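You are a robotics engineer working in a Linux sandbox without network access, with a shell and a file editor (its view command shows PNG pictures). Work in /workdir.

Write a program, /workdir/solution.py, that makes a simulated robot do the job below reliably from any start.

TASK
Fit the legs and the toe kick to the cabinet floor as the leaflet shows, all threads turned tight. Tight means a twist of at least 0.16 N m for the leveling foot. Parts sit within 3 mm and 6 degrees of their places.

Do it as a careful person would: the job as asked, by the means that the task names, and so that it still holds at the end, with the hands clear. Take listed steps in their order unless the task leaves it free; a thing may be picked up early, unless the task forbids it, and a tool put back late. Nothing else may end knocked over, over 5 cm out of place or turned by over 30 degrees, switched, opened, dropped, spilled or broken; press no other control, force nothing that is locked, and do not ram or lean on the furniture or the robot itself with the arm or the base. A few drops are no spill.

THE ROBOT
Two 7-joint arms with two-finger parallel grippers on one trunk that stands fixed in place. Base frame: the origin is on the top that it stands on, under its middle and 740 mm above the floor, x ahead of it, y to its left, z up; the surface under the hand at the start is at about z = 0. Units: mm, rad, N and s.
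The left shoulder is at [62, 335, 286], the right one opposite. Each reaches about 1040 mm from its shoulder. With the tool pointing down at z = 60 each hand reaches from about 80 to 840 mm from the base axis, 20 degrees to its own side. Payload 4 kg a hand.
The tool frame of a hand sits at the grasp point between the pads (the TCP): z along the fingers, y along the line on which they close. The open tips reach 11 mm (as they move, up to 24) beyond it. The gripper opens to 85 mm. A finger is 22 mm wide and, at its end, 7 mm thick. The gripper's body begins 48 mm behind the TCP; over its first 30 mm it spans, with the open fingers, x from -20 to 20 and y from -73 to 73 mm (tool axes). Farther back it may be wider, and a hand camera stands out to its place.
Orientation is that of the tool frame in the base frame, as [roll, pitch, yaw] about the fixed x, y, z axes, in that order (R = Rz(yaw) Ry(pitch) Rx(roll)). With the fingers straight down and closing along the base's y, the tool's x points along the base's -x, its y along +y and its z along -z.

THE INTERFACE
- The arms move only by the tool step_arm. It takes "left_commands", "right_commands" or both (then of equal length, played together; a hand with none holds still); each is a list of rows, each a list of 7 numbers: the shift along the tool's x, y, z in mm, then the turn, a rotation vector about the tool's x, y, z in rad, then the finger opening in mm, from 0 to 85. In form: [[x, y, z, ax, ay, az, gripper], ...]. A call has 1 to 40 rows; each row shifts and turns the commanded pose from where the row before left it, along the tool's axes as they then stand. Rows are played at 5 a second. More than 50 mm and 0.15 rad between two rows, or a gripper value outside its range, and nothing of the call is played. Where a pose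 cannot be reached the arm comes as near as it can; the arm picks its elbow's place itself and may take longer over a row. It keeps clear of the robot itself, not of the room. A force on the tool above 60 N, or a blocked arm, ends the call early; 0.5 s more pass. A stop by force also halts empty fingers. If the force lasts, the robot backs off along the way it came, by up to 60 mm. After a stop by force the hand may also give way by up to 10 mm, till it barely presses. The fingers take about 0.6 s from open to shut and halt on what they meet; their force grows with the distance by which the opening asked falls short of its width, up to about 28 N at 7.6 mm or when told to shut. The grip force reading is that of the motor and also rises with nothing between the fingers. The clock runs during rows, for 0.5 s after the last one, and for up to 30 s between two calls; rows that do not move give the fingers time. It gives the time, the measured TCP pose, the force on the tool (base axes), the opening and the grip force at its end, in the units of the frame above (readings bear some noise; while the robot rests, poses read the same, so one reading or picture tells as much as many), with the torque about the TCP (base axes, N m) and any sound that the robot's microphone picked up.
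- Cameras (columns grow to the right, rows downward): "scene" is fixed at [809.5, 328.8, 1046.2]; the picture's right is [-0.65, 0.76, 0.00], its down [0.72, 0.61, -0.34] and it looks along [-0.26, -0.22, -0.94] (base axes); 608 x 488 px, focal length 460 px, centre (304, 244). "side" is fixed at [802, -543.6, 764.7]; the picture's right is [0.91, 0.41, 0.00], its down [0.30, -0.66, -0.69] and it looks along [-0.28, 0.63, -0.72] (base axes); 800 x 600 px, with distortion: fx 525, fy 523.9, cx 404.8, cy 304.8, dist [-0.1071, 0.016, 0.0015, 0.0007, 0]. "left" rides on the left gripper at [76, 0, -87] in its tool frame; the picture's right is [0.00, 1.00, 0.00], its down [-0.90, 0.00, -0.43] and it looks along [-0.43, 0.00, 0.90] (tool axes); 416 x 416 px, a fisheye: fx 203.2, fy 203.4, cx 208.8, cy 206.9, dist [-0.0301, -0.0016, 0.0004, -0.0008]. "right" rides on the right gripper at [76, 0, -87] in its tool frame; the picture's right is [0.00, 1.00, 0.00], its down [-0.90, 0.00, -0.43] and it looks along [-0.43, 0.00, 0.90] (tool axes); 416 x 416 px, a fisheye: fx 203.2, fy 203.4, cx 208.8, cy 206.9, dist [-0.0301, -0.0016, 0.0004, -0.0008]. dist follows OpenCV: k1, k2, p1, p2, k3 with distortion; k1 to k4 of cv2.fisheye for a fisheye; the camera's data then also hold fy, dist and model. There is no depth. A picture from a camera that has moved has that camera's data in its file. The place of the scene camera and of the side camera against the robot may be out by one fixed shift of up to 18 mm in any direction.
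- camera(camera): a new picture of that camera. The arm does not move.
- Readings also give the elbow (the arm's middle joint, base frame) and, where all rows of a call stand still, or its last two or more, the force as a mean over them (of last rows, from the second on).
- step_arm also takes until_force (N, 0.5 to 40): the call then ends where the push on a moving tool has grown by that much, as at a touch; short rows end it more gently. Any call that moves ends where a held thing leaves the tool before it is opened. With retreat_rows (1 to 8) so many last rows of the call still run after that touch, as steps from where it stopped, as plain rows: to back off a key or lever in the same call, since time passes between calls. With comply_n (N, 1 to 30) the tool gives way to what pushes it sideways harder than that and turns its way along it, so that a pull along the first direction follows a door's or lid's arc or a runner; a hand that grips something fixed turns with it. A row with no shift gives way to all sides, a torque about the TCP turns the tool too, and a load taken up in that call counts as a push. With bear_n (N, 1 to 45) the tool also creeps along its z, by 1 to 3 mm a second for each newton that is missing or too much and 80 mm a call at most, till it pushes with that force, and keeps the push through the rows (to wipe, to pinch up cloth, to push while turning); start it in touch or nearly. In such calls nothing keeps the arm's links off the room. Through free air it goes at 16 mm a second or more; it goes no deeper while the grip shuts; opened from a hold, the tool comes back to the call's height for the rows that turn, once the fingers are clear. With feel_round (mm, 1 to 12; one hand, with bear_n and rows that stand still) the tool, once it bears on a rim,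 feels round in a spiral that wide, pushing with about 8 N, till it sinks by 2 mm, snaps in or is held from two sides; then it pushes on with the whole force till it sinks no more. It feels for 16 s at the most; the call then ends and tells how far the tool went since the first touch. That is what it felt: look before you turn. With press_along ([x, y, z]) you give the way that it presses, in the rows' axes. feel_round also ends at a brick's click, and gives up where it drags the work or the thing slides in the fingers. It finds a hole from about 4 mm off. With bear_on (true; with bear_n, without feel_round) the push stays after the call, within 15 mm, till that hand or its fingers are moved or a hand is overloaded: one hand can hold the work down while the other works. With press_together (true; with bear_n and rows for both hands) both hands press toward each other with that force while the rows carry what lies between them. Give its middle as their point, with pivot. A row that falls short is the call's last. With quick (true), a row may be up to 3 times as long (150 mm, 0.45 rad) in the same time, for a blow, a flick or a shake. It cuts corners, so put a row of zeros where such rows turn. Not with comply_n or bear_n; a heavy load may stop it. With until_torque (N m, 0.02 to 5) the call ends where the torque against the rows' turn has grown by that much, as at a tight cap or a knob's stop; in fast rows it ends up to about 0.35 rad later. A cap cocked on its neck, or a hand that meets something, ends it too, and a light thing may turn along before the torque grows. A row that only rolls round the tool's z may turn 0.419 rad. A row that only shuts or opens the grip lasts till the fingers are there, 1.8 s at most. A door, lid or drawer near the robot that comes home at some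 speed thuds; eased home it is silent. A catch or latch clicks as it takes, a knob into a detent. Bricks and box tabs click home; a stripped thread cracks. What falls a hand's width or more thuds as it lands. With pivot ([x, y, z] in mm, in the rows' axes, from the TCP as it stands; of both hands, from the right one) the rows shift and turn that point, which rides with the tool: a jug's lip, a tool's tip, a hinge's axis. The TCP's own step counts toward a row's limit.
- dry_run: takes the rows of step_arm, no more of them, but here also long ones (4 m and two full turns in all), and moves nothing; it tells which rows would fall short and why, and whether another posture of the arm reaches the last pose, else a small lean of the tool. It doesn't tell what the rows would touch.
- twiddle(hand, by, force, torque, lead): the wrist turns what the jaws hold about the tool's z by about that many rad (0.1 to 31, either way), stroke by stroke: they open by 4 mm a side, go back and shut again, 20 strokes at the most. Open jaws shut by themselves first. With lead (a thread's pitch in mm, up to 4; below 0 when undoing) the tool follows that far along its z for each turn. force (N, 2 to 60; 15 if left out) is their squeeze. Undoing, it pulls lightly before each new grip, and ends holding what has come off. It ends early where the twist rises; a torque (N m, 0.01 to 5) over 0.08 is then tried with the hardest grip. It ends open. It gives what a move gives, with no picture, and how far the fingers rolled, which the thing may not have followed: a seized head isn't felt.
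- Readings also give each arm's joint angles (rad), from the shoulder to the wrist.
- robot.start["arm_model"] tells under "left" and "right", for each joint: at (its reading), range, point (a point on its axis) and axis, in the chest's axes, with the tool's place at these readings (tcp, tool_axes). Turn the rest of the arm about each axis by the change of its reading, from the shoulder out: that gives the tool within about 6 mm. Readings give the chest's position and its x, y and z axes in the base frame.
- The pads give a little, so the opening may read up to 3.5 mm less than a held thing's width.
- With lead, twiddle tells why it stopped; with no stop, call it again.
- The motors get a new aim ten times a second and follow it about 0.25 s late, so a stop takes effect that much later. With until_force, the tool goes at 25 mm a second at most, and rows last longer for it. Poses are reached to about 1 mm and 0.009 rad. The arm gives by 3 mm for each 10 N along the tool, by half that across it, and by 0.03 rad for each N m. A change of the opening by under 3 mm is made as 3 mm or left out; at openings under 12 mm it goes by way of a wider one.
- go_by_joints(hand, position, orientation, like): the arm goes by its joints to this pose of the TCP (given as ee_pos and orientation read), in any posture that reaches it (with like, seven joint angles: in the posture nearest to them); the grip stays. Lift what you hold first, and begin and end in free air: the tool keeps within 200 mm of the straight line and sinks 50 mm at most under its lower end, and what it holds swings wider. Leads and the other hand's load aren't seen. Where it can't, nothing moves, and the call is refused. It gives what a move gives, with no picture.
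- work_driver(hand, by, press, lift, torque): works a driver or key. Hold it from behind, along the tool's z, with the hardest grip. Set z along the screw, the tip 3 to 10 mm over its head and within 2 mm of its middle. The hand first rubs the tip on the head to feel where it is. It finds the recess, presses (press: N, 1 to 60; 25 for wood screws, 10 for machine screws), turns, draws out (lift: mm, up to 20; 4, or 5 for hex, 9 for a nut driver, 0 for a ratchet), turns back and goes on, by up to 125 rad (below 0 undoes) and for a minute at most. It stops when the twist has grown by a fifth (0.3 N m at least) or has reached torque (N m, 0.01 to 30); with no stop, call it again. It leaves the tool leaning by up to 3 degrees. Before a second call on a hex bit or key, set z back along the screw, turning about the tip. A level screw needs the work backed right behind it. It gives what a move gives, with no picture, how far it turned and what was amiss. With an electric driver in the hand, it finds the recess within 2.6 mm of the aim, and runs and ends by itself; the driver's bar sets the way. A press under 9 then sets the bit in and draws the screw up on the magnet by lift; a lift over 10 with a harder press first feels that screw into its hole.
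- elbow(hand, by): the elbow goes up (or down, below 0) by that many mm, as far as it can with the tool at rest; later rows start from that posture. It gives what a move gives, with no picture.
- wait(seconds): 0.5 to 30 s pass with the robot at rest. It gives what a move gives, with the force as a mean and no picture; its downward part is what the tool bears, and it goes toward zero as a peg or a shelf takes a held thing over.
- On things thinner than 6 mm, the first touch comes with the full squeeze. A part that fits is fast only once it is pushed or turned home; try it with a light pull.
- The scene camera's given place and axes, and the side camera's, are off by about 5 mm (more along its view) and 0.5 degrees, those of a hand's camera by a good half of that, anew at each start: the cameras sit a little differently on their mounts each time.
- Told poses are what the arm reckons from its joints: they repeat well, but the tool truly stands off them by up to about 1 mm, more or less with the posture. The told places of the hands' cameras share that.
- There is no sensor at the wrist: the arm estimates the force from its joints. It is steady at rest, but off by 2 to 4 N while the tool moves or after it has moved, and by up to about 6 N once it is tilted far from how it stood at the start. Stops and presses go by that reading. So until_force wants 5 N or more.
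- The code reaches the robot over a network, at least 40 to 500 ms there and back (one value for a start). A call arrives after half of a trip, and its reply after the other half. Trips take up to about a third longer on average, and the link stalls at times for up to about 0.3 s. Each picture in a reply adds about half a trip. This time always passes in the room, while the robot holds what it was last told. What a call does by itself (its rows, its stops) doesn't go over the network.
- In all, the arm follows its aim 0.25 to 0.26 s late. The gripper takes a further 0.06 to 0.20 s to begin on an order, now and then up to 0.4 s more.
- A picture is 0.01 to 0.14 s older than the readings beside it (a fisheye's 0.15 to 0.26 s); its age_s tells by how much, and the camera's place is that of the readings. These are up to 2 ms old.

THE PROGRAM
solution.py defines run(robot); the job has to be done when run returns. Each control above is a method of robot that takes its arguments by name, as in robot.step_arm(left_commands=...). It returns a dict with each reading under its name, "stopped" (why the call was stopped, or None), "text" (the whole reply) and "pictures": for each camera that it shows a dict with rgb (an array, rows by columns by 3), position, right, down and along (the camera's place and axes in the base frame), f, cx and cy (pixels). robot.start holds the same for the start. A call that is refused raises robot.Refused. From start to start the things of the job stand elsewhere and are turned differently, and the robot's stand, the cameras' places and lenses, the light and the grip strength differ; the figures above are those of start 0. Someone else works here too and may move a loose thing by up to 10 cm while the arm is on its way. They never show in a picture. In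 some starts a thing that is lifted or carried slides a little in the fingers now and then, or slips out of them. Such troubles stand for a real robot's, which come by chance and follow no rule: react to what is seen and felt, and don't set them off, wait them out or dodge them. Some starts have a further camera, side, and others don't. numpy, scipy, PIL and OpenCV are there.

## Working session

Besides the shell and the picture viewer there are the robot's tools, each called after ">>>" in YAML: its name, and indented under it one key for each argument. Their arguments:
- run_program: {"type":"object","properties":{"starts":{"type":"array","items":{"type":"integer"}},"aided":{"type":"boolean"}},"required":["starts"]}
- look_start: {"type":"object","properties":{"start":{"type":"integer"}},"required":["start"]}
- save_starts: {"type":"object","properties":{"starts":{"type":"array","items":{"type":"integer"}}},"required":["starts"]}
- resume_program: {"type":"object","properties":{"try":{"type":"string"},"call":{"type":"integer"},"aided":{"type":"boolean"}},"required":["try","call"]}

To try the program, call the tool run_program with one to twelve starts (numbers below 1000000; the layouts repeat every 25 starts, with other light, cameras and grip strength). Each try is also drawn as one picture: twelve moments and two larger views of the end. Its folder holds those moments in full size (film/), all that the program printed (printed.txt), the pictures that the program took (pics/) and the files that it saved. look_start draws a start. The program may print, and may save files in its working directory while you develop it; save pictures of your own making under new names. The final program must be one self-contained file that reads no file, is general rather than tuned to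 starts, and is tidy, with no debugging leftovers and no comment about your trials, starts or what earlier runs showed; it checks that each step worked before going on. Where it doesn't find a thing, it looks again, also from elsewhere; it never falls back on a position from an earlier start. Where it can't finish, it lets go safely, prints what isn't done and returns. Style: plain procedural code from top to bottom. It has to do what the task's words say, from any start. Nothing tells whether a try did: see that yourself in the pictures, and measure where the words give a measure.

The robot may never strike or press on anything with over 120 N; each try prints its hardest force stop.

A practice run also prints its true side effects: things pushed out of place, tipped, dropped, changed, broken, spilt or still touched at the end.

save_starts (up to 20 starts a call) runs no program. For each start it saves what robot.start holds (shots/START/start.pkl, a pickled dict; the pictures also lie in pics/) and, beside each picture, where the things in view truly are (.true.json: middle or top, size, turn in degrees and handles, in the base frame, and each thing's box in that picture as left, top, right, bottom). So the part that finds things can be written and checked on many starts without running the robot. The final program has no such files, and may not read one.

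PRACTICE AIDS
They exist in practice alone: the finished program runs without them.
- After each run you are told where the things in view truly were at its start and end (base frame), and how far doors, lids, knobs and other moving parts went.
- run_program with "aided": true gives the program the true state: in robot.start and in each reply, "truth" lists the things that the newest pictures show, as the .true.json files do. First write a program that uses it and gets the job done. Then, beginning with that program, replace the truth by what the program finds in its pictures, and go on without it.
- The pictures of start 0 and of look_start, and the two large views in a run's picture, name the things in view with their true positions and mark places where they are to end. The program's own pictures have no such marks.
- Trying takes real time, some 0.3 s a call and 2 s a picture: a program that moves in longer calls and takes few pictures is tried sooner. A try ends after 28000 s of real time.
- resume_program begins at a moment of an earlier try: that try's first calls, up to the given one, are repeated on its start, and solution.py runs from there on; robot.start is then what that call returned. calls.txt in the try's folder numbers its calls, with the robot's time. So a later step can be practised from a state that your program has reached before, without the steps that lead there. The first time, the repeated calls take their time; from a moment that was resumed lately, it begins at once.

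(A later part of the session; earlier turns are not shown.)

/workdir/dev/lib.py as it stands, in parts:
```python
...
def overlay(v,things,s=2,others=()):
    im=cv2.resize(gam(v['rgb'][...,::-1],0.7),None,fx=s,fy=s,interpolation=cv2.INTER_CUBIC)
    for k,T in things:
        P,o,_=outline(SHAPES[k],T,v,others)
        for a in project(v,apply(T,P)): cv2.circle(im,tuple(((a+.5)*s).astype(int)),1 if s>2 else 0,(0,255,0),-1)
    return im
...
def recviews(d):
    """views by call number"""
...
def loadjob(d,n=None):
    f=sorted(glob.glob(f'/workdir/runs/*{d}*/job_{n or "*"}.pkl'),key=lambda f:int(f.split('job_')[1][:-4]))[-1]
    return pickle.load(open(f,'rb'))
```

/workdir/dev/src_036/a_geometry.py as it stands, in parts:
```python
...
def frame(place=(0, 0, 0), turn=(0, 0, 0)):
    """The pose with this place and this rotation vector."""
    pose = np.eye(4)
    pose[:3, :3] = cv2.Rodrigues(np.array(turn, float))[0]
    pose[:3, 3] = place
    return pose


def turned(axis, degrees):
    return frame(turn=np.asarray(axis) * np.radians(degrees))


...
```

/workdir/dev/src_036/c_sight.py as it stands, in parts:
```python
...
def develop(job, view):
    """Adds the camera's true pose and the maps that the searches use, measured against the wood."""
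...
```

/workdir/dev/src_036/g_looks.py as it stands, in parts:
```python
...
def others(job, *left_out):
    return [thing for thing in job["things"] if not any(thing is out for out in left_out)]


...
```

```bash
cd /workdir; head -c 29000 src/h_job.py
```

```text
# ---------------------------------------------------------------- handling the parts

HEAVIEST_PART = 7       # in N, with the error of the force reading


def settle(job, hand, goal):
    """A straight move that is corrected till the tool stands where it should."""
    for _ in range(3):
        stop = move(job, hand, goal, step=15)
        if stop or np.linalg.norm((tool_pose(job, hand) - goal)[:3, 3]) < 0.5:
            return stop
    return None


def holds(job, plan):
    return abs(job["last"][plan["hand"] + "_grip_width"] - plan["width"] + 0.5) < 4


def loaded(job, hand):
    """Whether the fingers are shut on anything."""
    return job["opening"][hand] == 0 and job["last"][hand + "_grip_width"] > 4


def pose_in_hand(job, hand, part):
    part["pose"] = tool_pose(job, hand) @ part["held"]
    return part["pose"]


def let_go(job, hand, opening):
    set_fingers(job, hand, opening)
    return move(job, hand, backed(tool_pose(job, hand), APPROACH), step=15)


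def grip(job, part, plan):
    """Looks at a part once more and shuts the fingers on it. False if they do not hold it."""
    hand, kind = plan["hand"], part["kind"]
    if travel(job, hand, backed(part["pose"] @ plan["grip"], APPROACH), plan["opening"]):
        return False
    slack = (1.5, 1.5, 0.3, 0.05, 0.05, 0.3) if kind == "board" else (1.5, 1.5, 0.3, 0.5, 0.5, 2)
    pose, matched = fit(kind, part["pose"], [look(job, hand)], slack, others(job, part))
    if matched < min(0.35, 0.5 * part.get("matched", 1)):       # a cramped part never shows well
        return False
    tool = pose @ plan["grip"]
    if move(job, hand, backed(tool, 35), step=15) or move(job, hand, tool, step=4, until_force=12):
        move(job, hand, backed(tool, APPROACH), step=15)
        return False
    if np.linalg.norm((tool_pose(job, hand) - tool)[:3, 3]) > 1:
        move(job, hand, tool)
    miss = (inverse(tool) @ tool_pose(job, hand))[:3, 3]
    part["held"] = frame(-miss * (1, 0, 1)) @ inverse(plan["grip"])      # the pads centre it
    part["touched"] = True
    set_fingers(job, hand, 0)
    if not holds(job, plan):
        let_go(job, hand, plan["opening"])
        return False
    return True


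def take(job, part, plan):
    """Grips a part and lifts it. False if the hand does not hold it, and it alone, afterwards."""
    hand = plan["hand"]
    if not grip(job, part, plan):
        return False
    down = tool_pose(job, hand)
    move(job, hand, shifted(down, Z * 80), step=12)
    if holds(job, plan) and job["last"][hand + "_force"][2] < -HEAVIEST_PART:
        move(job, hand, down, step=4)
        pose_in_hand(job, hand, part)
        let_go(job, hand, plan["opening"])
        return False
    pose_in_hand(job, hand, part)
    return holds(job, plan)


def measure_in_hand(job, hand, part, view):
    """Updates how the part sits between the fingers; it may have slid or tipped in them."""
    between_pads, expected = view["tool"] @ frame((0, 0, 10)), pose_in_hand(job, hand, part)
    close = (1.5, 0.7, 1.5, 0.7, 1.5, 5), between_pads, (4, 4, 3, 2.5, 2.5)
    wide = (5, 0.7, 8, 0.7, 10, 7), between_pads, (14, 8, 5, 3, 2.5)
    ways = [view["tool"][:3, 2]] + [-Z] * int(view["tool"][2, 2] > -0.98)
    guesses = [(expected, close), (expected, wide)]
    guesses += [(shifted(expected, way * drop), search)
                for drop, search in ((5, close), (10, close), (12, wide)) for way in ways]
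    guesses += [(between_pads @ turned(Y, tip) @ inverse(between_pads) @ expected, wide) for tip in (16, -16)]
    tries = []
    for guess, search in guesses:
        pose, matched = refine("held ring" if part["kind"] == "ring" else part["kind"], guess, [view],
                               others(job, part), *search)
        tries.append((matched + 0.06 * (not tries), pose))
        if matched > 0.75:
            break
    matched, pose = max(tries, key=lambda tried: tried[0])
    if part["kind"] == "tube" and unit((view["camera"] - pose)[:3, 3]) @ pose[:3, 2] > 0.935:
        pose = turned_like(pose, expected)      # seen from behind, the barrel hides the tenon
    if matched > 0.45:
        part["held"] = inverse(view["tool"]) @ pose
    return pose_in_hand(job, hand, part)


def sight_target(job, part, plan, goal):
    """Carries the part over its goal (floor's frame) and measures both. False if that fails."""
    hand = plan["hand"]
    for _ in range(2):
        hover = hover_over(job["floor"]["pose"] @ goal @ inverse(part["held"]), part["kind"])
        stop = travel(job, hand, hover, load=part)
        pose_in_hand(job, hand, part)
        if stop or not holds(job, plan):
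            return None
        view = look(job, hand)
        if part["kind"] != "board":
            measure_in_hand(job, hand, part, view)
        if follow_floor(job, hand, view, part):
            return view
    return None


def lower(job, hand, part, pose, step, force):
    """Lowers the held part towards a pose, till it touches. Returns how far short of it it stays."""
    move(job, hand, pose @ inverse(part["held"]), step=step, until_force=force)
    return pose_in_hand(job, hand, part)[2, 3] - pose[2, 3]


def find_mouth(job, hand, part, mouth):
    """Leads the held part into the mouth of its place. Returns whether it has gone in.

    Rubbing round would tip a ring in the fingers and rock a tube, so rings and feet dab round first.
    """
    for count in range(9 if part["kind"] in ("ring", "foot") else 1):
        aim = shifted(mouth, apply(turned(Z, 137.5 * count), 1.1 * np.sqrt(count) * X))
        if settle(job, hand, shifted(aim, Z * 5) @ inverse(part["held"])):
            return False
        if lower(job, hand, part, shifted(aim, -Z * 9), 2, 6) < (3.5 if part["kind"] == "tube" else 5):
            return True
    if part["kind"] != "ring":
        tool = tool_pose(job, hand)
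        play(job, hand, [tool] * 10, bear_n=10, feel_round=3, press_along=(-tool[2, :3]).tolist())
    return pose_in_hand(job, hand, part)[2, 3] < mouth[2, 3] - 2.5


def push_in(job, hand, part, mouth, seat):
    """Pushes the held part through the mouth of its place. Returns how far over its seat it ends."""
    if find_mouth(job, hand, part, mouth):
        felt = turned_like(shifted(seat, (part["pose"] - mouth)[:3, 3] * (0.5, 0.5, 0)), part["pose"])
        for _ in range(3):
            if part["pose"][2, 3] > seat[2, 3] + 12:
                lower(job, hand, part, shifted(felt, Z * 9), 4, 9)
            if lower(job, hand, part, shifted(felt, -Z * 2), 2, 8) < 4 or part["kind"] == "foot":
                break
    return pose_in_hand(job, hand, part)[2, 3] - seat[2, 3]


def insert(job, part, plan, socket):
    """Fits the held tube, ring or foot and lets go. If it fails, the hand may still hold the part."""
    hand, kind = plan["hand"], part["kind"]
    goal = inverse(job["floor"]["pose"]) @ plan["goal"]
    for twist in (0, 0, 6, -6, 12, -12) if kind == "tube" else (0, 0, 2, -2):
        view = sight_target(job, part, plan, goal)
        if view is None:
            return False
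        seat = job["floor"]["pose"] @ goal
        if kind != "ring":
            period = 90 if kind == "tube" else 1
            seat = seat @ turned(Z, period * round(yaw_of(inverse(seat) @ part["pose"]) / period))
        seat = seat @ turned(Z, twist)
        mouth = shifted(seat, Z * TRAVEL_IN[kind])
        if kind != "tube":
            tube = fitted(job, "tube", socket)
            tube["pose"], matched = fit("tube", tube["pose"], [view], (0.5, 0.5, 0.3, 1.5, 1.5, 0.01),
                                        others(job, tube), frame(apply(tube["pose"], (0, 0, 11))),
                                        (7, 5, 3, 2.5, 2.5))
            if matched < 0.4 and not tube.get("rechecked"):
                tube["doubted"] = True
                return False
            mouth[:2, 3] = apply(tube["pose"], (0, 0, TUBE_LENGTH))[:2]
            seat[:2, 3] = apply(tube["pose"], (0, 0, seat[2, 3] - PANEL_TOP))[:2]
        height = push_in(job, hand, part, mouth, seat)
        if not holds(job, plan):
            return False
        if height < TRAVEL_IN[kind] - 7:        # if it sticks, a pull would lift what it sticks in
            part["pose"], part["socket"] = seat, socket
            let_go(job, hand, plan["release"])
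            return True
        move(job, hand, shifted(tool_pose(job, hand), Z * (mouth[2, 3] + 25 - part["pose"][2, 3])), step=6)
    return False


def half_in(job, part, socket):
    """Whether a part is well on its way into its seat, and can be pushed home from there."""
    offset = inverse(seat_of(job, part["kind"], socket)) @ part["pose"]
    return (np.linalg.norm(offset[:2, 3]) < 6 and offset[2, 3] < TRAVEL_IN[part["kind"]] * 2 / 3
            and tilt_of(offset) < 25 and (part["kind"] != "ring" or abs(yaw_of(offset)) < 70))


def press_home(job, part, plan, socket):
    """Pushes the gripped part down into its seat and lets go; a ring's lug is first turned over its place."""
    hand, seat = plan["hand"], seat_of(job, part["kind"], socket)
    seat[:2, 3] = pose_in_hand(job, hand, part)[:2, 3]
    if part["kind"] == "ring":
        over = shifted(seat, Z * max(8, part["pose"][2, 3] - SOCKET_TOP))
        play(job, hand, [pose @ inverse(part["held"]) for pose in line(part["pose"], over, 2)],
             until_force=12)
    else:
        seat = turned_like(seat, part["pose"])
    lower(job, hand, part, shifted(seat, -Z * 2), 2, 10)
    part["pose"], part["socket"] = seat, socket
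    let_go(job, hand, plan["release"])
    return True


def in_seat(job, part, socket):
    kind = part["kind"]
    offset = inverse(seat_of(job, kind, socket)) @ shifted(part["pose"], Z * THREAD * part.get("tight", 0))
    return (np.linalg.norm(apply(offset, MARKS[kind]) - MARKS[kind], axis=1).max() < 3.5
            and tilt_of(offset) < 5 and (kind != "ring" or abs(yaw_of(offset)) < 6))


def confirm(job, hand, part, views=()):
    """Whether a fitted part is seen in its seat; looks from elsewhere in doubt."""
    kind, views = part["kind"], list(views)
    for count in (1, 2, 3):
        if len(views) < count:
            mark = MARKS[kind][count % len(MARKS[kind])]
            views = look_at(job, hand, apply(part["pose"], mark), views, part)
        if len(views) < len(MARKS[kind]):
            continue
        check_floor(job, views)
        slack = (1.5, 1.5, 1, 0.5, 0.2, 2) if kind == "board" else (1.5, 1.5, 3, 1.5, 1.5, 4)
        pose, matched = fit(kind, part["pose"], views, slack, others(job, part), reaches=(7, 5, 3, 2.5, 2.5))
        if matched > 0.4:
            part["pose"] = pose
            if in_seat(job, part, part["socket"]):
                return True
    return False


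def set_down(job, part, plan, goal):
    """Lowers the held part onto what is under the goal, or under the hand if it cannot get there."""
    hand = plan["hand"]
    above = shifted(goal, Z * 70) @ inverse(part["held"])
    if travel(job, hand, above, load=part) or move(job, hand, shifted(above, -Z * 40), step=15):
        goal = shifted(pose_in_hand(job, hand, part), -Z * part["pose"][2, 3])
    if loaded(job, hand):
        lower(job, hand, part, shifted(goal, -Z * 10), 3, 7)
    let_go(job, hand, plan["opening"])


def lay_down(job, part, plan):
    """Sets the held part down at the plan's goal. If it fails, the hand may still hold the part."""
    hand = plan["hand"]
    stop = travel(job, hand, shifted(plan["goal"], Z * 70) @ inverse(part["held"]), load=part)
    pose_in_hand(job, hand, part)
    if stop or not holds(job, plan):
        return False
    measure_in_hand(job, hand, part, look(job, hand))
    if lower(job, hand, part, shifted(plan["goal"], -Z * 10), 4, 7) > 20:
        move(job, hand, shifted(tool_pose(job, hand), Z * 60), step=12)
        return False
    let_go(job, hand, plan["release"])
    return True


def tighten(job, foot):
    """Screws a foot that stands in its bore in, and notes whether it ends tight and at its depth."""
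    head = foot["pose"][:3, 3] + (0, 0, 46)
    tools = np.array([pointing_down(head, heading) for heading in range(0, 360, 15)])
    costs = {hand: strain(job["arms"][hand], backed(tools, APPROACH))
             + np.abs(posture(job["arms"][hand], tools)[:, 6]) / 10 for hand in HANDS}
    hand = min(HANDS, key=lambda hand: costs[hand].min() - 0.3 * (hand == foot.get("seen by")))
    work_with(job, hand)
    tool = tools[costs[hand].argmin()]
    if travel(job, hand, backed(tool, APPROACH), 70):
        return
    view = look(job, hand)
    if not follow_floor(job, hand, view):
        return
    foot["pose"], matched = refine("foot", foot["pose"], [view], others(job, foot), (3, 3, 1, 1, 1, 12))
    if matched < 0.4:
        foot["doubted"] = True
        return
    tool[:3, 3] = apply(foot["pose"], (0, 0, 35)) + (0, 0, 11)
    if move(job, hand, backed(tool, 25), step=15) or move(job, hand, tool, step=4, until_force=12):
        move(job, hand, backed(tool, APPROACH), step=15)
        return
    settle(job, hand, tool)
    for _ in range(3):
        stop = order(job, "twiddle", hand=hand, by=25, force=20, torque=0.25, lead=4)
        tight = "rose to the torque" in job["last"]["text"]
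        if tight or stop:
            break
    foot["pose"] = shifted(foot["pose"], Z * (tool_pose(job, hand) - tool)[2, 3])
    let_go(job, hand, 70)
    foot["tight"] = tight
    foot["tight"] = tight and confirm(job, hand, foot, [look(job, hand)])


def slots_of(job):
    return np.array([apply(fitted(job, "ring", socket)["pose"], SLOT) for socket in (0, 1)])


def stand_board(job, board, plan):
    """Stands the held board on the panel before the rings, which levels it, and measures it there
    against the ring that the camera sees. Returns that ring's socket, or None."""
    hand, front = plan["hand"], seat_of(job, "board", 0) @ frame((12, 0, 0))
    for height in (pose_in_hand(job, hand, board)[2, 3] - PANEL_TOP, 30):
        if move(job, hand, shifted(front, Z * height) @ inverse(board["held"]), step=12):
            return None
    if lower(job, hand, board, shifted(front, -Z * 12), 2, 6) > 35 or not holds(job, plan):
        return None
    view = look(job, hand)
    level = frame((*board["pose"][:2, 3], PANEL_TOP)) @ turned(Z, yaw_of(board["pose"]))
    level = fit("board", level, [view], (0.7, 0.01, 0.5, 0.05, 0.1, 0.3), others(job, board),
                level @ frame((0, 0, 70)))[0]
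    tries = [fit("hooks", level @ frame((0, along, 0)), [view], (0.01, 3, 0.01, 0.01, 0.01, 0.01),
                 others(job, board) + [{"kind": "slab", "pose": level}], level)
             for along in (0, -5, 5, -10, 10)]
    board["pose"] = tries[np.argmax([matched for _, matched in tries] + 0.1 * np.eye(len(tries))[0])][0]
    board["held"] = inverse(view["tool"]) @ board["pose"]
    socket = np.linalg.norm(slots_of(job) - view["camera"][:3, 3], axis=1).argmin()
    ring = fitted(job, "ring", socket)
    pose, matched = fit("ring", ring["pose"], [view], (1, 1, 0.1, 0.1, 0.1, 1), others(job, ring))
    if matched > 0.3:
        shift_floor(job, shifted(job["floor"]["pose"], apply(pose, SLOT) - slots_of(job)[socket]))
    return socket


def push_home(job, hand, board, seat):
    """Pushes the hooked board down, and returns how far over its seat it ends.

    It is drawn outward meanwhile, and turned if need be, so that the hooks' plates pass the lugs.
    """
    move(job, hand, seat @ frame((2, 0, 5)) @ inverse(board["held"]), step=1, until_force=12)
    for twist in (0, -0.45, 0.9, -0.45):
        if twist:
            over = at_height(board["pose"], PANEL_TOP + 8) @ turned(Z, twist)
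            move(job, hand, over @ inverse(board["held"]), step=2, until_force=12)
        height = lower(job, hand, board, at_height(pose_in_hand(job, hand, board), PANEL_TOP - 2), 2, 8) - 2
        if height < 0.65:
            break
    move(job, hand, shifted(tool_pose(job, hand), -2 * seat[:3, 0]))
    return height


def hang_board(job, board, plan):
    """Hooks the held board into the rings and lets go. If it fails, the hand may still hold it."""
    hand = plan["hand"]
    if sight_target(job, board, plan, inverse(job["floor"]["pose"]) @ plan["goal"]) is None:
        return False
    for twist in (0, 0.3, -0.3, 0.6, -0.6, 0):
        socket = stand_board(job, board, plan)
        if socket is None:
            break
        slots = slots_of(job)
        along = slots[0] - slots[1]
        heading = np.degrees(np.arctan2(-along[0], along[1]))
        tongue = (-13.7, np.linalg.norm(along) / 2 * (1 - 2 * socket), 0)
        seat = frame((*slots[socket, :2], PANEL_TOP)) @ turned(Z, heading + twist) @ inverse(frame(tongue))
        move(job, hand, shifted(tool_pose(job, hand), Z * (TONGUE + 7)), step=8)
        hooked = find_mouth(job, hand, board, shifted(seat, Z * TONGUE))
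        if hooked and push_home(job, hand, board, seat) < 2.5:
            board["pose"], board["socket"] = seat, 0
            let_go(job, hand, plan["release"])
            return True
        move(job, hand, shifted(seat, Z * 32) @ inverse(board["held"]), step=5)
    if holds(job, plan):
        move(job, hand, seat_of(job, "board", 0) @ frame((12, 0, 32)) @ inverse(board["held"]), step=12)
        move(job, hand, shifted(tool_pose(job, hand), Z * 110), step=15)
    return False


# ---------------------------------------------------------------- the job

ATTEMPTS = {"tube": 14, "ring": 14, "foot": 14, "tighten": 7, "board": 7, "search": 3}
STEP_NAMES = {"tube": "the tube of leg {}", "ring": "the ring of leg {}", "foot": "the foot of leg {}",
              "tighten": "tightening the foot of leg {}", "board": "the toe kick board"}


def shove(job, part):
    """Pushes a part that no grip is free on into the open, and finds it again."""
    hand, tool, shift = next(shoves(job, part), (None, None, None))
    if hand is None:
        survey(job)
        return
    work_with(job, hand)
    if not travel(job, hand, backed(tool, APPROACH), 0):
        if not move(job, hand, tool, step=4, until_force=10):
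            move(job, hand, shifted(tool, shift), step=3, until_force=10)
            part["pose"] = shifted(part["pose"], (tool_pose(job, hand) - tool)[:3, 3] - 5 * unit(shift))
            move(job, hand, shifted(tool_pose(job, hand), -4 * unit(shift)))
        move(job, hand, backed(tool_pose(job, hand), APPROACH), step=15)
    set_fingers(job, hand, 40)
    part["touched"] = True
    search_near(job, hand, part)


def choose(job, kind, socket):
    """The loose part that is best taken next, its plan if any, and whether that ends in the seat.

    A part that lies on the floor panel comes first, as it may be in the way.
    """
    parts = loose(job, kind)
    parts = [part for part in parts if top_below([job["floor"]], middle_of(part))] or parts
    for stage, goal_lists in enumerate(zip(*(stages(job, part, socket) for part in parts))):
        options = []
        for part, goals in zip(parts, goal_lists):
            failures = part.get("failures", 0)
            ways = list(itertools.islice(plans(job, part, goals), 1 + 6 * (failures // 2))) if goals else []
            if ways:
                options.append((ways[-1]["cost"] + failures - 0.7 * ("seen by" in part), part, ways[-1]))
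        if options:
            return (*min(options, key=lambda option: option[0])[1:], stage == 0)
    return parts[job["random"].integers(len(parts))], None, False


def bring(job, part, plan, socket):
    """Brings a part to its seat and lets go. If it fails, the hand may still hold the part."""
    if part["kind"] == "board":
        return take(job, part, plan) and hang_board(job, part, plan)
    if half_in(job, part, socket) and part.get("failures", 0) % 4 < 3:
        return grip(job, part, plan) and press_home(job, part, plan, socket)
    return take(job, part, plan) and insert(job, part, plan, socket)


def rings_seated(job, hand):
    """Measures the rings, which the work on the feet may have shaken out of their seats."""
    rings = [fitted(job, "ring", socket) for socket in (0, 1)]
    for ring in rings:
        ring["doubted"] = not confirm(job, hand, ring) and not ring.pop("rechecked", False)
    return not any(ring["doubted"] for ring in rings)


def fit_part(job, kind, socket):
    """One attempt at bringing a part of this kind to its seat, or nearer to it."""
    for looks in range(5):
        part, plan, direct = choose(job, kind, socket)
        hand = plan["hand"] if plan else nearer_hand(part)
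        if part.get("seen by") == hand or (plan and looks > 1 and "seen by" in part):
            break
        inspect(job, hand, part)
        if not loose(job, kind):
            return
    else:
        return
    if plan is None:
        shove(job, part)
        return
    origin = part["pose"]
    work_with(job, hand)
    if kind == "board" and not rings_seated(job, hand):
        return
    if direct and bring(job, part, plan, socket):
        if confirm(job, hand, part, [look(job, hand)]):
            return
        del part["socket"]
    if direct or not (take(job, part, plan) and lay_down(job, part, plan)):
        part["failures"] = part.get("failures", 0) + 1
    if loaded(job, hand):
        set_down(job, part, plan, origin)
    elif job["opening"][hand] == 0:
        let_go(job, hand, plan["release"])
    inspect(job, hand, part)


def recheck(job):
    """Looks again at the fitted parts that are in doubt, and takes note of parts that fell into a seat."""
    for kind, count in NEEDED.items():
        for part in [part for part in job["things"] if part["kind"] == kind and part.pop("doubted", False)]:
            hand = nearer_hand(part)
            work_with(job, hand)
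            part["rechecked"] = confirm(job, hand, part)
            if not part["rechecked"] and "tight" not in part:
                socket = part.pop("socket")
                for carried in ON_LEG if kind == "tube" else ():
                    (fitted(job, carried, socket) or {})["doubted"] = True
                inspect(job, hand, part)
        for part, socket in itertools.product(loose(job, kind), range(count)):
            if in_seat(job, part, socket) and not fitted(job, kind, socket):
                part["socket"], part["rechecked"] = socket, True


def open_steps(job):
    """What is still to do, in the leaflet's order; the socket farthest from the parts comes first."""
    steps = []
    for kind, count in NEEDED.items():
        source = np.mean([middle_of(part) for part in loose(job, kind)] or [np.zeros(3)], axis=0)
        if kind == "foot":
            steps += [("tighten", part["socket"]) for part in job["things"]
                      if part["kind"] == "foot" and "socket" in part and not part.get("tight")]
        steps += sorted([(kind, socket) for socket in range(count) if not fitted(job, kind, socket)],
                        key=lambda step: -np.linalg.norm(seat_of(job, *step)[:3, 3] - source))
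    return steps


def prepare(robot):
    """The job's state after the first survey."""
    floor = {"kind": "floor", "pose": frame((0, 0, -1000))}
    job = {"robot": robot, "last": robot.start, "opening": {hand: 85.0 for hand in HANDS},
           "arms": {hand: arm_of(robot.start, hand) for hand in HANDS}, "floor": floor,
           "mounts": {hand: np.eye(4) for hand in HANDS}, "wood": {}, "calibrated": False,
           "random": np.random.default_rng(0)}
    job["things"] = [floor] + [{"kind": "arm base", "pose": frame(arm["shoulder"] * (1, 1, 0))}
                               for arm in job["arms"].values()]
    for hand in HANDS:
        park(job, hand)
    for _ in range(3):
        if missing_kinds(job) or not job["calibrated"]:
            survey(job)
    return job


def run(robot):
    job, attempts = prepare(robot), {}
    while job["calibrated"] and open_steps(job):
        kind, socket = open_steps(job)[0]
        action = kind if kind == "tighten" or loose(job, kind) else "search"
        count = attempts[action, kind, socket] = attempts.get((action, kind, socket), 0) + 1
        if count > ATTEMPTS[action]:
            break
        if action == "search" or count % 5 == 0:
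            survey(job)
        elif action == "tighten":
            tighten(job, fitted(job, "foot", socket))
        else:
            fit_part(job, kind, socket)
        recheck(job)
    for hand in HANDS:
        park(job, hand)
    for kind, socket in open_steps(job):
        print("Not done:", STEP_NAMES[kind].format(socket + 1))
```

```bash
cd /workdir; cat dev/wrap.py; echo ------; cat dev/t35.py; echo ------; cat dev/resume.txt; echo ------; cat dev/lg.sh dev/ev.sh; ls runs/038_start156 runs/039_start156 runs/036_start156 | head -80
```

```text
# ======================================================================== development wrapper
import pickle as _pk, time as _tm, traceback as _tb
np.set_printoptions(precision=2, suppress=True, linewidth=200)
_NM={'cabinet floor':'floor','foot rack':'rack','leg stand':'stand','cabinet leg leaflet':'leaflet','toe kick board':'board','leg tube':'tube','leveling foot':'foot','toe kick ring':'ring'}
_S={'t':0,'truth':None,'depth':0,'n':0,'log':None,'rec':None,'job':None}
def _log(*a):
    _S['log'].write('[%6.1f #%d] '%(_S['t'],_S['n'])+'  '*_S['depth']+' '.join(str(x) for x in a)+'\n'); _S['log'].flush()
def _ps(P): return '(%.1f %.1f %.1f|y%.1f t%.1f)'%(*P[:3,3],yaw_of(P),tilt_of(P))
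def _vs_truth(kind,P):
    T=[o for o in (_S['truth'] or []) if _NM[o['name']]=={'sockets':'floor','hooks':'board','held ring':'ring'}.get(kind,kind)]
    if not T: return ''
    m=apply(P,SHAPES[{'sockets':'floor','hooks':'board','held ring':'ring'}.get(kind,kind)]['middle']); o=min(T,key=lambda o:np.linalg.norm(m-o['centre'])); per={'tube':90,'foot':30}.get(kind,360)
    return ' err%s dyaw %.1f truetilt %s'%((m-o['centre']).round(1),(yaw_of(P)+90-o['yaw']+per/2)%per-per/2,o.get('tilt'))
def _fmt(x):
    if isinstance(x,np.ndarray) and x.shape==(4,4): return _ps(x)
    if isinstance(x,dict):
        if 'robot' in x: _S['job']=x; return ''
        if 'grip' in x: return 'plan<%s w%.0f o%.0f cost%.1f lean%.0f>'%(x['hand'],x['width'],x['opening'],x['cost'],180-tilt_of(x['grip']))
        if 'kind' in x: return x['kind']+_ps(x['pose'])+(' m%.2f p%.2f'%(x['matched'],x['purity']) if 'matched' in x and _S.get('infit')==0 and _S.pop('full',0) else '')
        if 'rgb' in x: return 'view'
    if isinstance(x,(list,tuple)): return '['+' '.join(_fmt(y) for y in x)+']' if len(x)<5 else '[%d]'%len(x)
    if isinstance(x,(float,np.floating)): return '%.2f'%x
    if callable(x): return 'fn'
    return str(x) if not isinstance(x,np.ndarray) or x.size<8 else 'arr'
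def _trace(name,enter=True):
    f=globals()[name]
    def g(*a,**k):
        s=' '.join(_fmt(x) for x in a)
        if enter: _log('>',name,s)
        _S['depth']+=1
        try: r=f(*a,**k)
        finally: _S['depth']-=1
        if not enter or r is not None: _log('<',name,'' if enter else s,'=>',_fmt(r))
        return r
    globals()[name]=g
def _tracefit(name):
    f=globals()[name]
    def g(kind,pose,views,*a,**k):
        _S['infit']=_S.get('infit',0)+1
        try: r=f(kind,pose,views,*a,**k)
        finally: _S['infit']-=1
        if not _S['infit']: _log(name,kind,len(views),_ps(r[0]),'m%.2f'%r[1],'d',(r[0]-pose)[:3,3].round(1),_vs_truth(kind,r[0]))
        return r
    globals()[name]=g
def _traceid():
    f=identify
    def g(place,kinds,*a):
        _S['infit']=_S.get('infit',0)+1
        try: r=f(place,kinds,*a)
        finally: _S['infit']-=1
        _S['full']=1; _log('identify',place.round(),_fmt(r),_vs_truth(r['kind'],r['pose']) if r else ''); return r
    globals()['identify']=g
for _n in ('survey','search_near','inspect','take','insert','push_in','confirm','lay_down','set_down','tighten','hang_board','fit_part','calibrate_cameras','shove','press_home','search_legs'): _trace(_n)
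for _n in ('lower','push_home','measure_in_hand','choose','calibrate','find_big'): _trace(_n,False)
_tracefit('fit'); _tracefit('refine'); _traceid()
_travel=travel
def travel(job,hand,goal,*a,**k):
    r=_travel(job,hand,goal,*a,**k)
    if r: _log('TRAVEL FAILED',hand,_ps(goal),r)
    return r
class _Robot:
    def __init__(s,r): s.r=r; s.start=r.start; s.Refused=r.Refused; _pk.dump(r.start,_S['rec'])
    def __getattr__(s,name):
        def call(**k):
            _S['n']+=1
            try: r=getattr(s.r,name)(**k)
            except s.Refused as e:
                _log('REFUSED',name,e); _pk.dump((name,k,str(e)),_S['rec']); raise
            _pk.dump((name,k,r),_S['rec']); _S['rec'].flush()
            if name=='camera': _S['truth']=r.get('truth')
            t0=_S['t']; _S['t']=r.get('time',_S['t'])
            if name!='camera':
                h=k.get('hand') or ('left' if 'left_commands' in k else 'right')
                extra=[l for l in r['text'].split('\n') if l and not l.startswith(('left_','right_','chest','time','left joints','right joints'))]
                opts={a:b for a,b in k.items() if a in('until_force','feel_round','bear_n','by')}
                if r['stopped'] or extra or 'feel_round' in k or _S.get('verbose'):
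                    extra=[l.split('; the commanded')[0].replace('the force on the tool changed by as much as was asked','TOUCH') for l in extra]; _log('  *',name,h,opts,'p',np.array(r[h+'_ee_pos']),'F',np.array(r[h+'_force']),'w',r[h+'_grip_width'],'dt%.1f'%(_S['t']-t0),*extra)
            return r
        return call
_run=run
def run(robot):
    _S['log']=open('log.txt','w'); _S['rec']=open('rec.pkl','wb')
    try: _run(_Robot(robot))
    except SystemExit: pass
    except Exception: _log(_tb.format_exc()); print(_tb.format_exc()[-900:])
    print('time',_S['t'],'calls',_S['n'],'cpu',round(_tm.process_time()))
import os as _os
def _dumpjob(job):
    _pk.dump({k:v for k,v in job.items() if k!='robot'},open('job_%d.pkl'%_S['n'],'wb'))
def _saving(name):
    f=globals()[name]
    def g(job,*a,**k):
        if name=='hang_board': job['dev']=a
        _dumpjob(job); return f(job,*a,**k)
    globals()[name]=g
for _n in ('fit_part','tighten','hang_board'): _saving(_n)
_prepare=prepare
def prepare(robot):
    if robot.start.get('time',0)<1: return _prepare(robot)
    def gap(f):
        l=_pk.load(open(f,'rb'))['last']; return sum(np.abs(np.subtract(l[k],robot.start[k])).sum() for k in ('left_ee_pos','right_ee_pos'))+abs(l['time']-robot.start['time'])/10
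    f=min(['/workdir/runs/'+x for x in open('/workdir/dev/resume.txt').read().split()],key=gap); job=_pk.load(open(f,'rb')); job['robot']=robot; job.setdefault('table edge',700); print('resume',f,round(gap(f),1))
    _S['n']=int(f.split('job_')[1][:-4]); _S['t']=robot.start['time']
    if 'experiment' in globals(): experiment(job); job['calibrated']=False
    return job
def _traceleg():
    f=identify_on_leg
    def g(kind,tube,*a):
        _S['infit']=_S.get('infit',0)+1; R=[]; f0=globals()['fit']
        def spy(*a,**k): r=f0(*a,**k); R.append(r); return r
        globals()['fit']=spy
        try: r=f(kind,tube,*a)
        finally: _S['infit']-=1; globals()['fit']=f0
        P,m=max(R,key=lambda r:r[1]); _log('on_leg',kind,tube.get('socket'),_ps(P),'m%.2f'%m,_vs_truth(kind,P)); return r
    globals()['identify_on_leg']=g
_traceleg()
------
from lib import *
fs=sorted(glob.glob('/workdir/runs/038_start156/job_*.pkl'),key=lambda f:int(f.split('job_')[1][:-4])); job=pickle.load(open(fs[-1],'rb')); board,plan=job['dev']
R=pickle.load(open('/workdir/runs/039_start156/state.pkl','rb')); job['last']=R[0]
v=develop(job,view_of(R[1]['pictures']['left'],'left',tool_pose(job,'left'),12))
pads=v['tool']@frame((0,0,10)); P=v['tool']@board['held']; print('expected',P[:3,3],tilt_of(P))
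for tip in (0,4,-4,8,-8):
    G=pads@turned(Y,tip)@inverse(pads)@P
    pose,m=fit('board',G,[v],(0.3,0.7,1,0.3,4,0.3),others(job,board),pads)
    print(tip,apply(pose,[(0,105,0),(0,-105,0)])[:,2],np.degrees(np.arcsin(pose[2,1])).round(1),round(m,2))
cv2.imwrite('/workdir/v.png',overlay(v,[('board',fit('board',P,[v],(0.3,0.7,1,0.3,4,0.3),others(job,board),pads)[0])],2,others(job,board)))
------
033_start138/job_459.pkl
------
#!/bin/sh
# lg.sh run from_t to_t [width]
awk -v a=$2 -v b=$3 '{t=substr($0,2,6)+0} t>=a&&t<=b' /workdir/runs/*$1/log.txt | grep -v "find_big\|fit rack\|fit stand\|fit leaflet\|> push_in\|< measure_in\|> confirm\|> insert\|> take\|fit sockets.* m0\.[5-9]" | sed 's/truetilt/tt/; s/step_arm //; s/stopped in row/row/; s/ (\(left\|right\) hand)//; s/< lower.*) \([0-9] [0-9]* =>\)/lower \1/; s/  */ /g; s/\[ /[/g' | cut -c1-${4:-170}
#!/bin/sh
# notable events of runs
for d in /workdir/runs/$1_*; do echo "== $(basename $d)"; grep -E "left the tool|REFUSED|TRAVEL FAILED|< take => False|< insert => False|< confirm => False|hang_board => False|> survey|> search_near|> lay_down|> set_down|thud|crack|Traceback" $d/log.txt | sed 's/  */ /g; s/; the commanded.*//' | grep -v "TRAVEL FAILED.*left the tool" | tail -n +2 | cut -c1-${2:-110} | head -${3:-14}; done
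runs/036_start156:
calls.txt
film
film.png
pics
printed.txt
solution.py

runs/038_start156:
calls.txt
film
film.png
job_114.pkl
job_137.pkl
job_160.pkl
job_184.pkl
job_211.pkl
job_236.pkl
job_247.pkl
job_271.pkl
job_284.pkl
job_308.pkl
job_319.pkl
job_341.pkl
job_354.pkl
job_373.pkl
job_64.pkl
job_89.pkl
log.txt
pics
printed.txt
rec.pkl
solution.py

runs/039_start156:
calls.txt
film
film.png
pics
printed.txt
solution.py
state.pkl
```

```bash
cd /workdir; sed -n 440,560p runs/036_start156/calls.txt | cut -c1-220
```

```text
440 1409.6 s camera
441 1414.6 s go_by_joints
442 1415.0 s camera
443 1418.7 s go_by_joints
444 1419.9 s step_arm
445 1420.2 s camera
446 1421.8 s step_arm
447 1423.9 s go_by_joints
448 1425.2 s step_arm
449 1425.5 s camera
450 1427.1 s step_arm
451 1431.8 s go_by_joints
452 1433.0 s step_arm
453 1433.4 s camera
454 1435.1 s step_arm
455 1437.7 s step_arm
456 1439.1 s step_arm
457 1441.6 s step_arm
458 1445.6 s go_by_joints
459 1446.9 s step_arm
460 1447.2 s camera
461 1449.1 s step_arm
462 1452.0 s step_arm
463 1456.0 s step_arm
464 1456.3 s camera
465 1458.4 s step_arm
466 1459.7 s step_arm
467 1460.9 s step_arm
468 1462.1 s step_arm
469 1464.6 s step_arm
470 1466.5 s step_arm
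471 1468.2 s step_arm
472 1469.3 s step_arm
473 1471.1 s step_arm
474 1472.2 s step_arm
475 1474.0 s step_arm
476 1475.0 s step_arm
477 1476.7 s step_arm
478 1477.9 s step_arm
479 1480.0 s step_arm
480 1481.4 s step_arm
481 1482.7 s step_arm
482 1486.4 s step_arm
483 1486.7 s camera
484 1488.9 s step_arm
485 1490.1 s step_arm
486 1491.4 s step_arm
487 1492.6 s step_arm
488 1494.8 s step_arm
489 1497.9 s step_arm
490 1499.3 s step_arm
491 1501.1 s step_arm
492 1502.2 s step_arm
493 1503.9 s step_arm
494 1504.9 s step_arm
495 1506.8 s step_arm
496 1507.8 s step_arm
497 1509.7 s step_arm
498 1510.9 s step_arm
499 1513.0 s step_arm
500 1514.4 s step_arm
501 1515.7 s step_arm
502 1520.8 s step_arm
503 1521.2 s camera
504 1523.3 s step_arm
505 1524.5 s step_arm
506 1525.8 s step_arm
507 1527.6 s step_arm
508 1534.9 s step_arm
509 1536.7 s step_arm
510 1538.5 s step_arm
511 1539.5 s step_arm
512 1541.2 s step_arm
513 1542.3 s step_arm
514 1544.1 s step_arm
515 1545.2 s step_arm
516 1546.9 s step_arm
517 1548.1 s step_arm
518 1550.2 s step_arm
519 1551.6 s step_arm
520 1552.8 s step_arm
521 1557.8 s step_arm
522 1558.1 s camera
523 1560.2 s step_arm
524 1561.5 s step_arm
525 1562.8 s step_arm
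526 1564.0 s step_arm
527 1565.8 s step_arm
528 1583.3 s step_arm
529 1585.1 s step_arm
530 1586.5 s step_arm
531 1587.8 s step_arm
532 1592.5 s step_arm
533 1592.9 s camera
534 1595.0 s step_arm
535 1596.2 s step_arm
536 1597.5 s step_arm
537 1598.7 s step_arm
538 1600.7 s step_arm
539 1605.8 s step_arm
540 1607.6 s step_arm
541 1609.3 s step_arm
542 1610.4 s step_arm
543 1612.0 s step_arm
544 1613.1 s step_arm
545 1614.8 s step_arm
546 1615.9 s step_arm
547 1617.8 s step_arm
548 1619.1 s step_arm
549 1621.2 s step_arm
550 1622.4 s step_arm
551 1623.7 s step_arm
552 1628.2 s step_arm
553 1628.5 s camera
554 1630.6 s step_arm
555 1631.9 s step_arm
556 1633.1 s step_arm
557 1634.4 s step_arm
558 1636.3 s step_arm
559 1643.3 s step_arm
560 1645.2 s step_arm
```

```bash
cd /workdir/dev; cat lib.py; python3 t35.py; cat ../runs/039_start156/printed.txt | head -30; tail -30 ../runs/039_start156/solution.py; ls ../runs/039_start156/pics ../runs/039_start156/film; grep -n "hang_board" -A70 ../runs/038_start156/log.txt | cut -c1-200 | head -90
```

```text
import glob,pickle,sys,time
for _f in sorted(glob.glob('/workdir/src/[a-z]_*.py')): exec(compile(open(_f).read(),_f,'exec'))
sys.path.insert(0,'/workdir/dev')
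from cam import gam,grid
np.set_printoptions(precision=2,suppress=True,linewidth=200)
def loadview(f):
    p,t=pickle.load(open(f,'rb')); v=view_of(p,p['hand'],p['tool'],p['width']); v['truth']=t; v['name']=f.split('/')[-1][:-4]; return v
def loadrun(d):
    job={'mounts':{h:np.eye(4) for h in HANDS}}
    sv=[loadview(f) for f in sorted(glob.glob(d+'/sv_*.pkl'))]; cal=[loadview(f) for f in sorted(glob.glob(d+'/cal_*.pkl'))]
    job['wood']={h:wood_colour([v for v in sv if v['hand']==h]) for h in HANDS}
    for v in sv+cal: develop(job,v)
    T={}
    for v in sv+cal:
        for o in v['truth']: T.setdefault((o['name'],tuple(np.round(np.array(o['centre'])/30))),o)
    return job,sv,cal,list(T.values())
RUNS=['/workdir/runs/012_start26']+sorted(glob.glob('/workdir/runs/013_*'))
def overlay(v,things,s=2,others=()):
    im=cv2.resize(gam(v['rgb'][...,::-1],0.7),None,fx=s,fy=s,interpolation=cv2.INTER_CUBIC)
    for k,T in things:
        P,o,_=outline(SHAPES[k],T,v,others)
        for a in project(v,apply(T,P)): cv2.circle(im,tuple(((a+.5)*s).astype(int)),1 if s>2 else 0,(0,255,0),-1)
    return im
def crop(im,v,p,s,size):
    c=(project(v,np.array(p,float))*s).astype(int).clip(size//2,int(416*s)-size//2); return im[c[1]-size//2:c[1]+size//2,c[0]-size//2:c[0]+size//2]
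def records(d):
    f=open(glob.glob(f'/workdir/runs/*{d}*/rec.pkl')[-1] if not d.startswith('/') else d+'/rec.pkl','rb'); L=[]
    try:
        while True: L.append(pickle.load(f))
    except (EOFError,pickle.UnpicklingError): pass
    return L
def recviews(d):
    """views by call number"""
    L=records(d); job={'last':L[0]}; V={}
    for n,(name,k,r) in enumerate(L[1:],1):
        if isinstance(r,str): continue
        if name=='camera':
            h=k['camera']; V[n]=view_of(r['pictures'][h],h,tool_pose(job,h),job['last'][h+'_grip_width']); V[n]['truth']=r.get('truth')
        else: job['last']=r
    return V
def recjob(d):
    V=recviews(d); L=list(V.values()); sv=L[:20]
    job={'mounts':{h:np.eye(4) for h in HANDS},'wood':{h:wood_colour([v for v in sv if v['hand']==h]) for h in HANDS}}
    for v in L[:30]: develop(job,v)
    F,q=find_big('floor',sv)
    for h in HANDS: calibrate(job,h,F,[v for v in L[:30] if v['hand']==h])
    for v in L: develop(job,v)
    job['F']=F
    return job,V
def loadjob(d,n=None):
    f=sorted(glob.glob(f'/workdir/runs/*{d}*/job_{n or "*"}.pkl'),key=lambda f:int(f.split('job_')[1][:-4]))[-1]
    return pickle.load(open(f,'rb'))
expected [581.57  23.86  31.59] 0.6307845699714565
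0 [33.97 29.02] 1.4 0.4
4 [25.77 37.81] -3.3 0.32
-4 [41.22 22.43] 5.1 0.79
8 [15.6  49.52] -9.3 0.37
-8 [42.89 21.07] 6.0 0.71
time: 1476.7
left_ee_pos: [582.3, 24.3, 104.5]
left_orientation: [3.131, -0.003, -1.477]
left_force: [1.0, -3.3, -2.8]
left_ft_torque: [0.25, 0.42, 0.04]
left_grip_width: 12.0
left_finger_force: 31.3
left_joint angles: [0.513, 0.885, -0.021, 1.145, 0.007, 1.121, 0.946]
left_elbow: [346.0, 175.1, 553.0]
left joints allow a turn about the tool's z of: [2.618, -4.538]
stopped in row 4 (left hand): the force on the tool changed by as much as was asked; the commanded pose now lies on the row's line, as far along as the tool got
cabinet floor [465.0, 14.0, 23.0] 96.0 0
leg tube [383.0, 112.0, 63.0] -175.0 0
leg tube [527.0, 126.0, 63.0] 96.0 1
leg tube [548.0, -82.0, 63.0] -174.0 2
leg tube [403.0, -97.0, 63.0] 95.0 0
toe kick ring [555.0, -81.0, 51.0] 96.0 4
toe kick ring [535.0, 127.0, 50.0] 96.0 1
toe kick board [577.0, 26.0, 70.0] 95.0 4
leveling foot [549.0, -81.0, 102.0] 79.0 2
leveling foot [403.0, -97.0, 101.0] -14.0 0
leveling foot [528.0, 126.0, 101.0] -147.0 1
leveling foot [383.0, 112.0, 101.0] -39.0 0
leg stand [460.0, -270.0, 10.0] 90.0 0
foot rack [450.0, 355.0, 26.0] 90.0 0
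cabinet leg leaflet [173.0, 49.0, 133.0] 91.0 0
import pickle
def run(robot):
    print("\n".join(l for l in robot.start["text"].split("\n") if not l.startswith(("right", "chest"))))
    R = [robot.start]
    for c in ("left", "scene"):
        R.append(robot.camera(camera=c))
    pickle.dump(R, open("state.pkl", "wb"))
    for o in R[1].get("truth") or []:
        print(o["name"], o["centre"], o.get("yaw"), o.get("tilt"))
../runs/039_start156/film:
00_0s.png
01_38s.png
02_85s.png
03_132s.png
04_219s.png
05_305s.png
06_436s.png
07_604s.png
08_925s.png
09_1150s.png
10_1370s.png
11_1478s.png

../runs/039_start156/pics:
532_left.json
532_left.png
533_scene.json
533_scene.png
312:[1126.6 #373]   > hang_board  board(341.8 342.9 112.4|y-0.3 t0.6) plan<left w12 o36 cost1.0 lean0>
313-[1131.8 #376]     fit sockets 1 (465.6 13.2 0.0|y5.6 t0.0) m0.66 d [-0.9 -1.   0. ]  err[ 0.6 -0.8  0. ] dyaw -0.4 truetilt 0
314-[1141.6 #379]         * step_arm left {'until_force': 6} p [591.9  26.4  89.2] F [-0.4 -0.5 -1.6] w 12.0 dt4.7 stopped in row 19 (left hand): TOUCH
315-[1141.6 #379]     < lower  left board(578.2 55.3 152.4|y5.5 t0.2) (592.3 25.6 6.0|y5.6 t0.0) 2 6 => 10.29
316-[1141.6 #380]     fit board 1 (591.7 26.4 17.9|y5.9 t0.0) m0.10 d [ 0.1  0.  -0.1]  err[-0.  -2.1 -0.6] dyaw -0.1 truetilt 0
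317-[1141.6 #380]     fit hooks 1 (591.6 27.3 17.9|y5.9 t0.0) m0.23 d [-0.1  1.   0. ]  err[-0.1 -1.2 -0.6] dyaw -0.1 truetilt 0
318-[1141.6 #380]     fit hooks 1 (592.0 23.8 17.9|y5.9 t0.0) m0.08 d [-0.2  2.4  0. ]  err[ 0.2 -4.7 -0.6] dyaw -0.1 truetilt 0
319-[1141.6 #380]     fit hooks 1 (591.2 31.4 17.9|y5.9 t0.0) m0.00 d [-0.  0.  0.]  err[-0.5  2.9 -0.6] dyaw -0.1 truetilt 0
320-[1141.6 #380]     fit hooks 1 (592.8 15.6 17.9|y5.9 t0.0) m0.11 d [ 0.1 -0.8 -0. ]  err[  1.1 -12.8  -0.6] dyaw -0.1 truetilt 0
321-[1141.6 #380]     fit hooks 1 (590.7 36.3 17.9|y5.9 t0.0) m0.00 d [-0.  0.  0.]  err[-1.1  7.8 -0.6] dyaw -0.1 truetilt 0
322-[1141.6 #380]     fit ring 1 (547.8 -84.5 39.7|y5.9 t0.5) m0.75 d [0.7 0.  0. ]  err[ 1.3 -0.7 -0.3] dyaw -0.1 truetilt 0
323-[1150.2 #385]     < lower  left board(591.6 27.3 17.9|y5.9 t0.0) (581.0 24.3 23.5|y5.5 t0.0) 2 6 => -0.56
324-[1153.2 #387]       < lower  left board(581.8 24.3 23.0|y5.4 t0.3) (581.8 24.3 16.0|y5.4 t0.3) 2 8 => 2.14
325-[1154.5 #388]     < push_home  left board(580.7 24.9 22.9|y5.5 t0.1) (581.0 24.3 18.0|y5.5 t0.0) => 0.14
326:[1158.2 #390]   < hang_board  => True
327-[1158.2 #391]   > confirm  left board(581.0 24.3 18.0|y5.5 t0.0) [view]
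328-[1162.7 #394]     fit sockets 2 (465.5 13.2 0.0|y5.5 t0.0) m0.68 d [-0.8 -0.1  0. ]  err[ 0.5 -0.8  0. ] dyaw -0.5 truetilt 0
329-[1162.7 #394]     fit board 2 (582.6 24.4 17.3|y5.4 t0.1) m0.61 d [ 2.4  0.4 -0.7]  err[ 1.8 -1.1 -1.3] dyaw -0.6 truetilt 0
330-[1162.7 #394]   < confirm  => True
```

View /workdir/v.png

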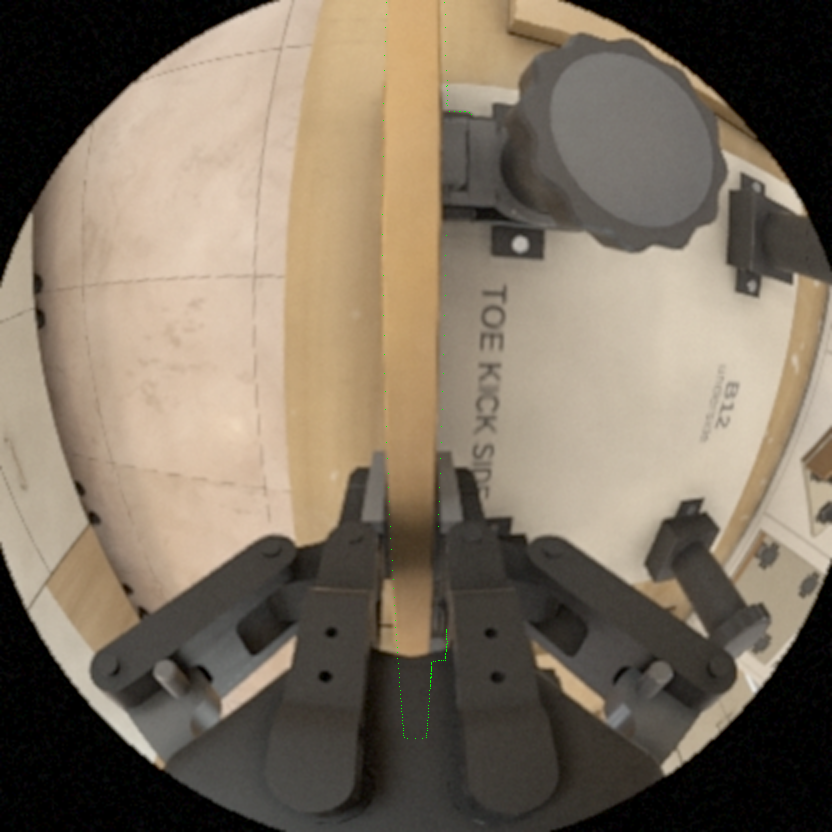

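```bash
cd /workdir/dev; grep -h "fit board 1" ../runs/03[023]_*/log.txt | grep "t0.0) m" | awk '{for(i=1;i<=NF;i++) if($i ~ /^m0/) printf "%s ", $i}'; echo; cat > t36.py <<'E'
from lib import *
job=loadjob('038_start156',373); board,plan=job['dev']
V=recviews('/workdir/runs/038_start156'); v=develop(job,V[380])
P=frame((591.7,26.4,17.9))@turned(Z,5.9)
im=overlay(v,[('board',P)],4,others(job,board))
b=cv2.resize(np.clip(v['blue']*120,0,255).astype(np.uint8),None,fx=4,fy=4,interpolation=cv2.INTER_CUBIC)
cv2.imwrite('/workdir/v.png',np.hstack([im[:1100,600:1200],cv2.cvtColor(b,cv2.COLOR_GRAY2BGR)[:1100,600:1200]]))
print([o for o in v['truth'] if 'board' in o['name']])
E
python3 t36.py
```

```text
m0.72 m0.51 m0.62 m0.53 m0.72 m0.38 m0.62 m0.63 m0.47 m0.64 m0.63 m0.74 m0.50 m0.48 m0.58 m0.50 m0.54 m0.20 m0.72 m0.74 m0.74 m0.52 m0.59 m0.66 m0.69 m0.69 m0.76 m0.52 m0.62 m0.67 m0.66 m0.70 m0.39 m0.59 m0.60 m0.70 
[{'name': 'toe kick board', 'centre': [587.0, 28.0, 61.0], 'size': [300.0, 22.0, 85.0], 'yaw': 96.0, 'tilt': 0, 'foot_top_z': [18.0, 103.0]}]
```

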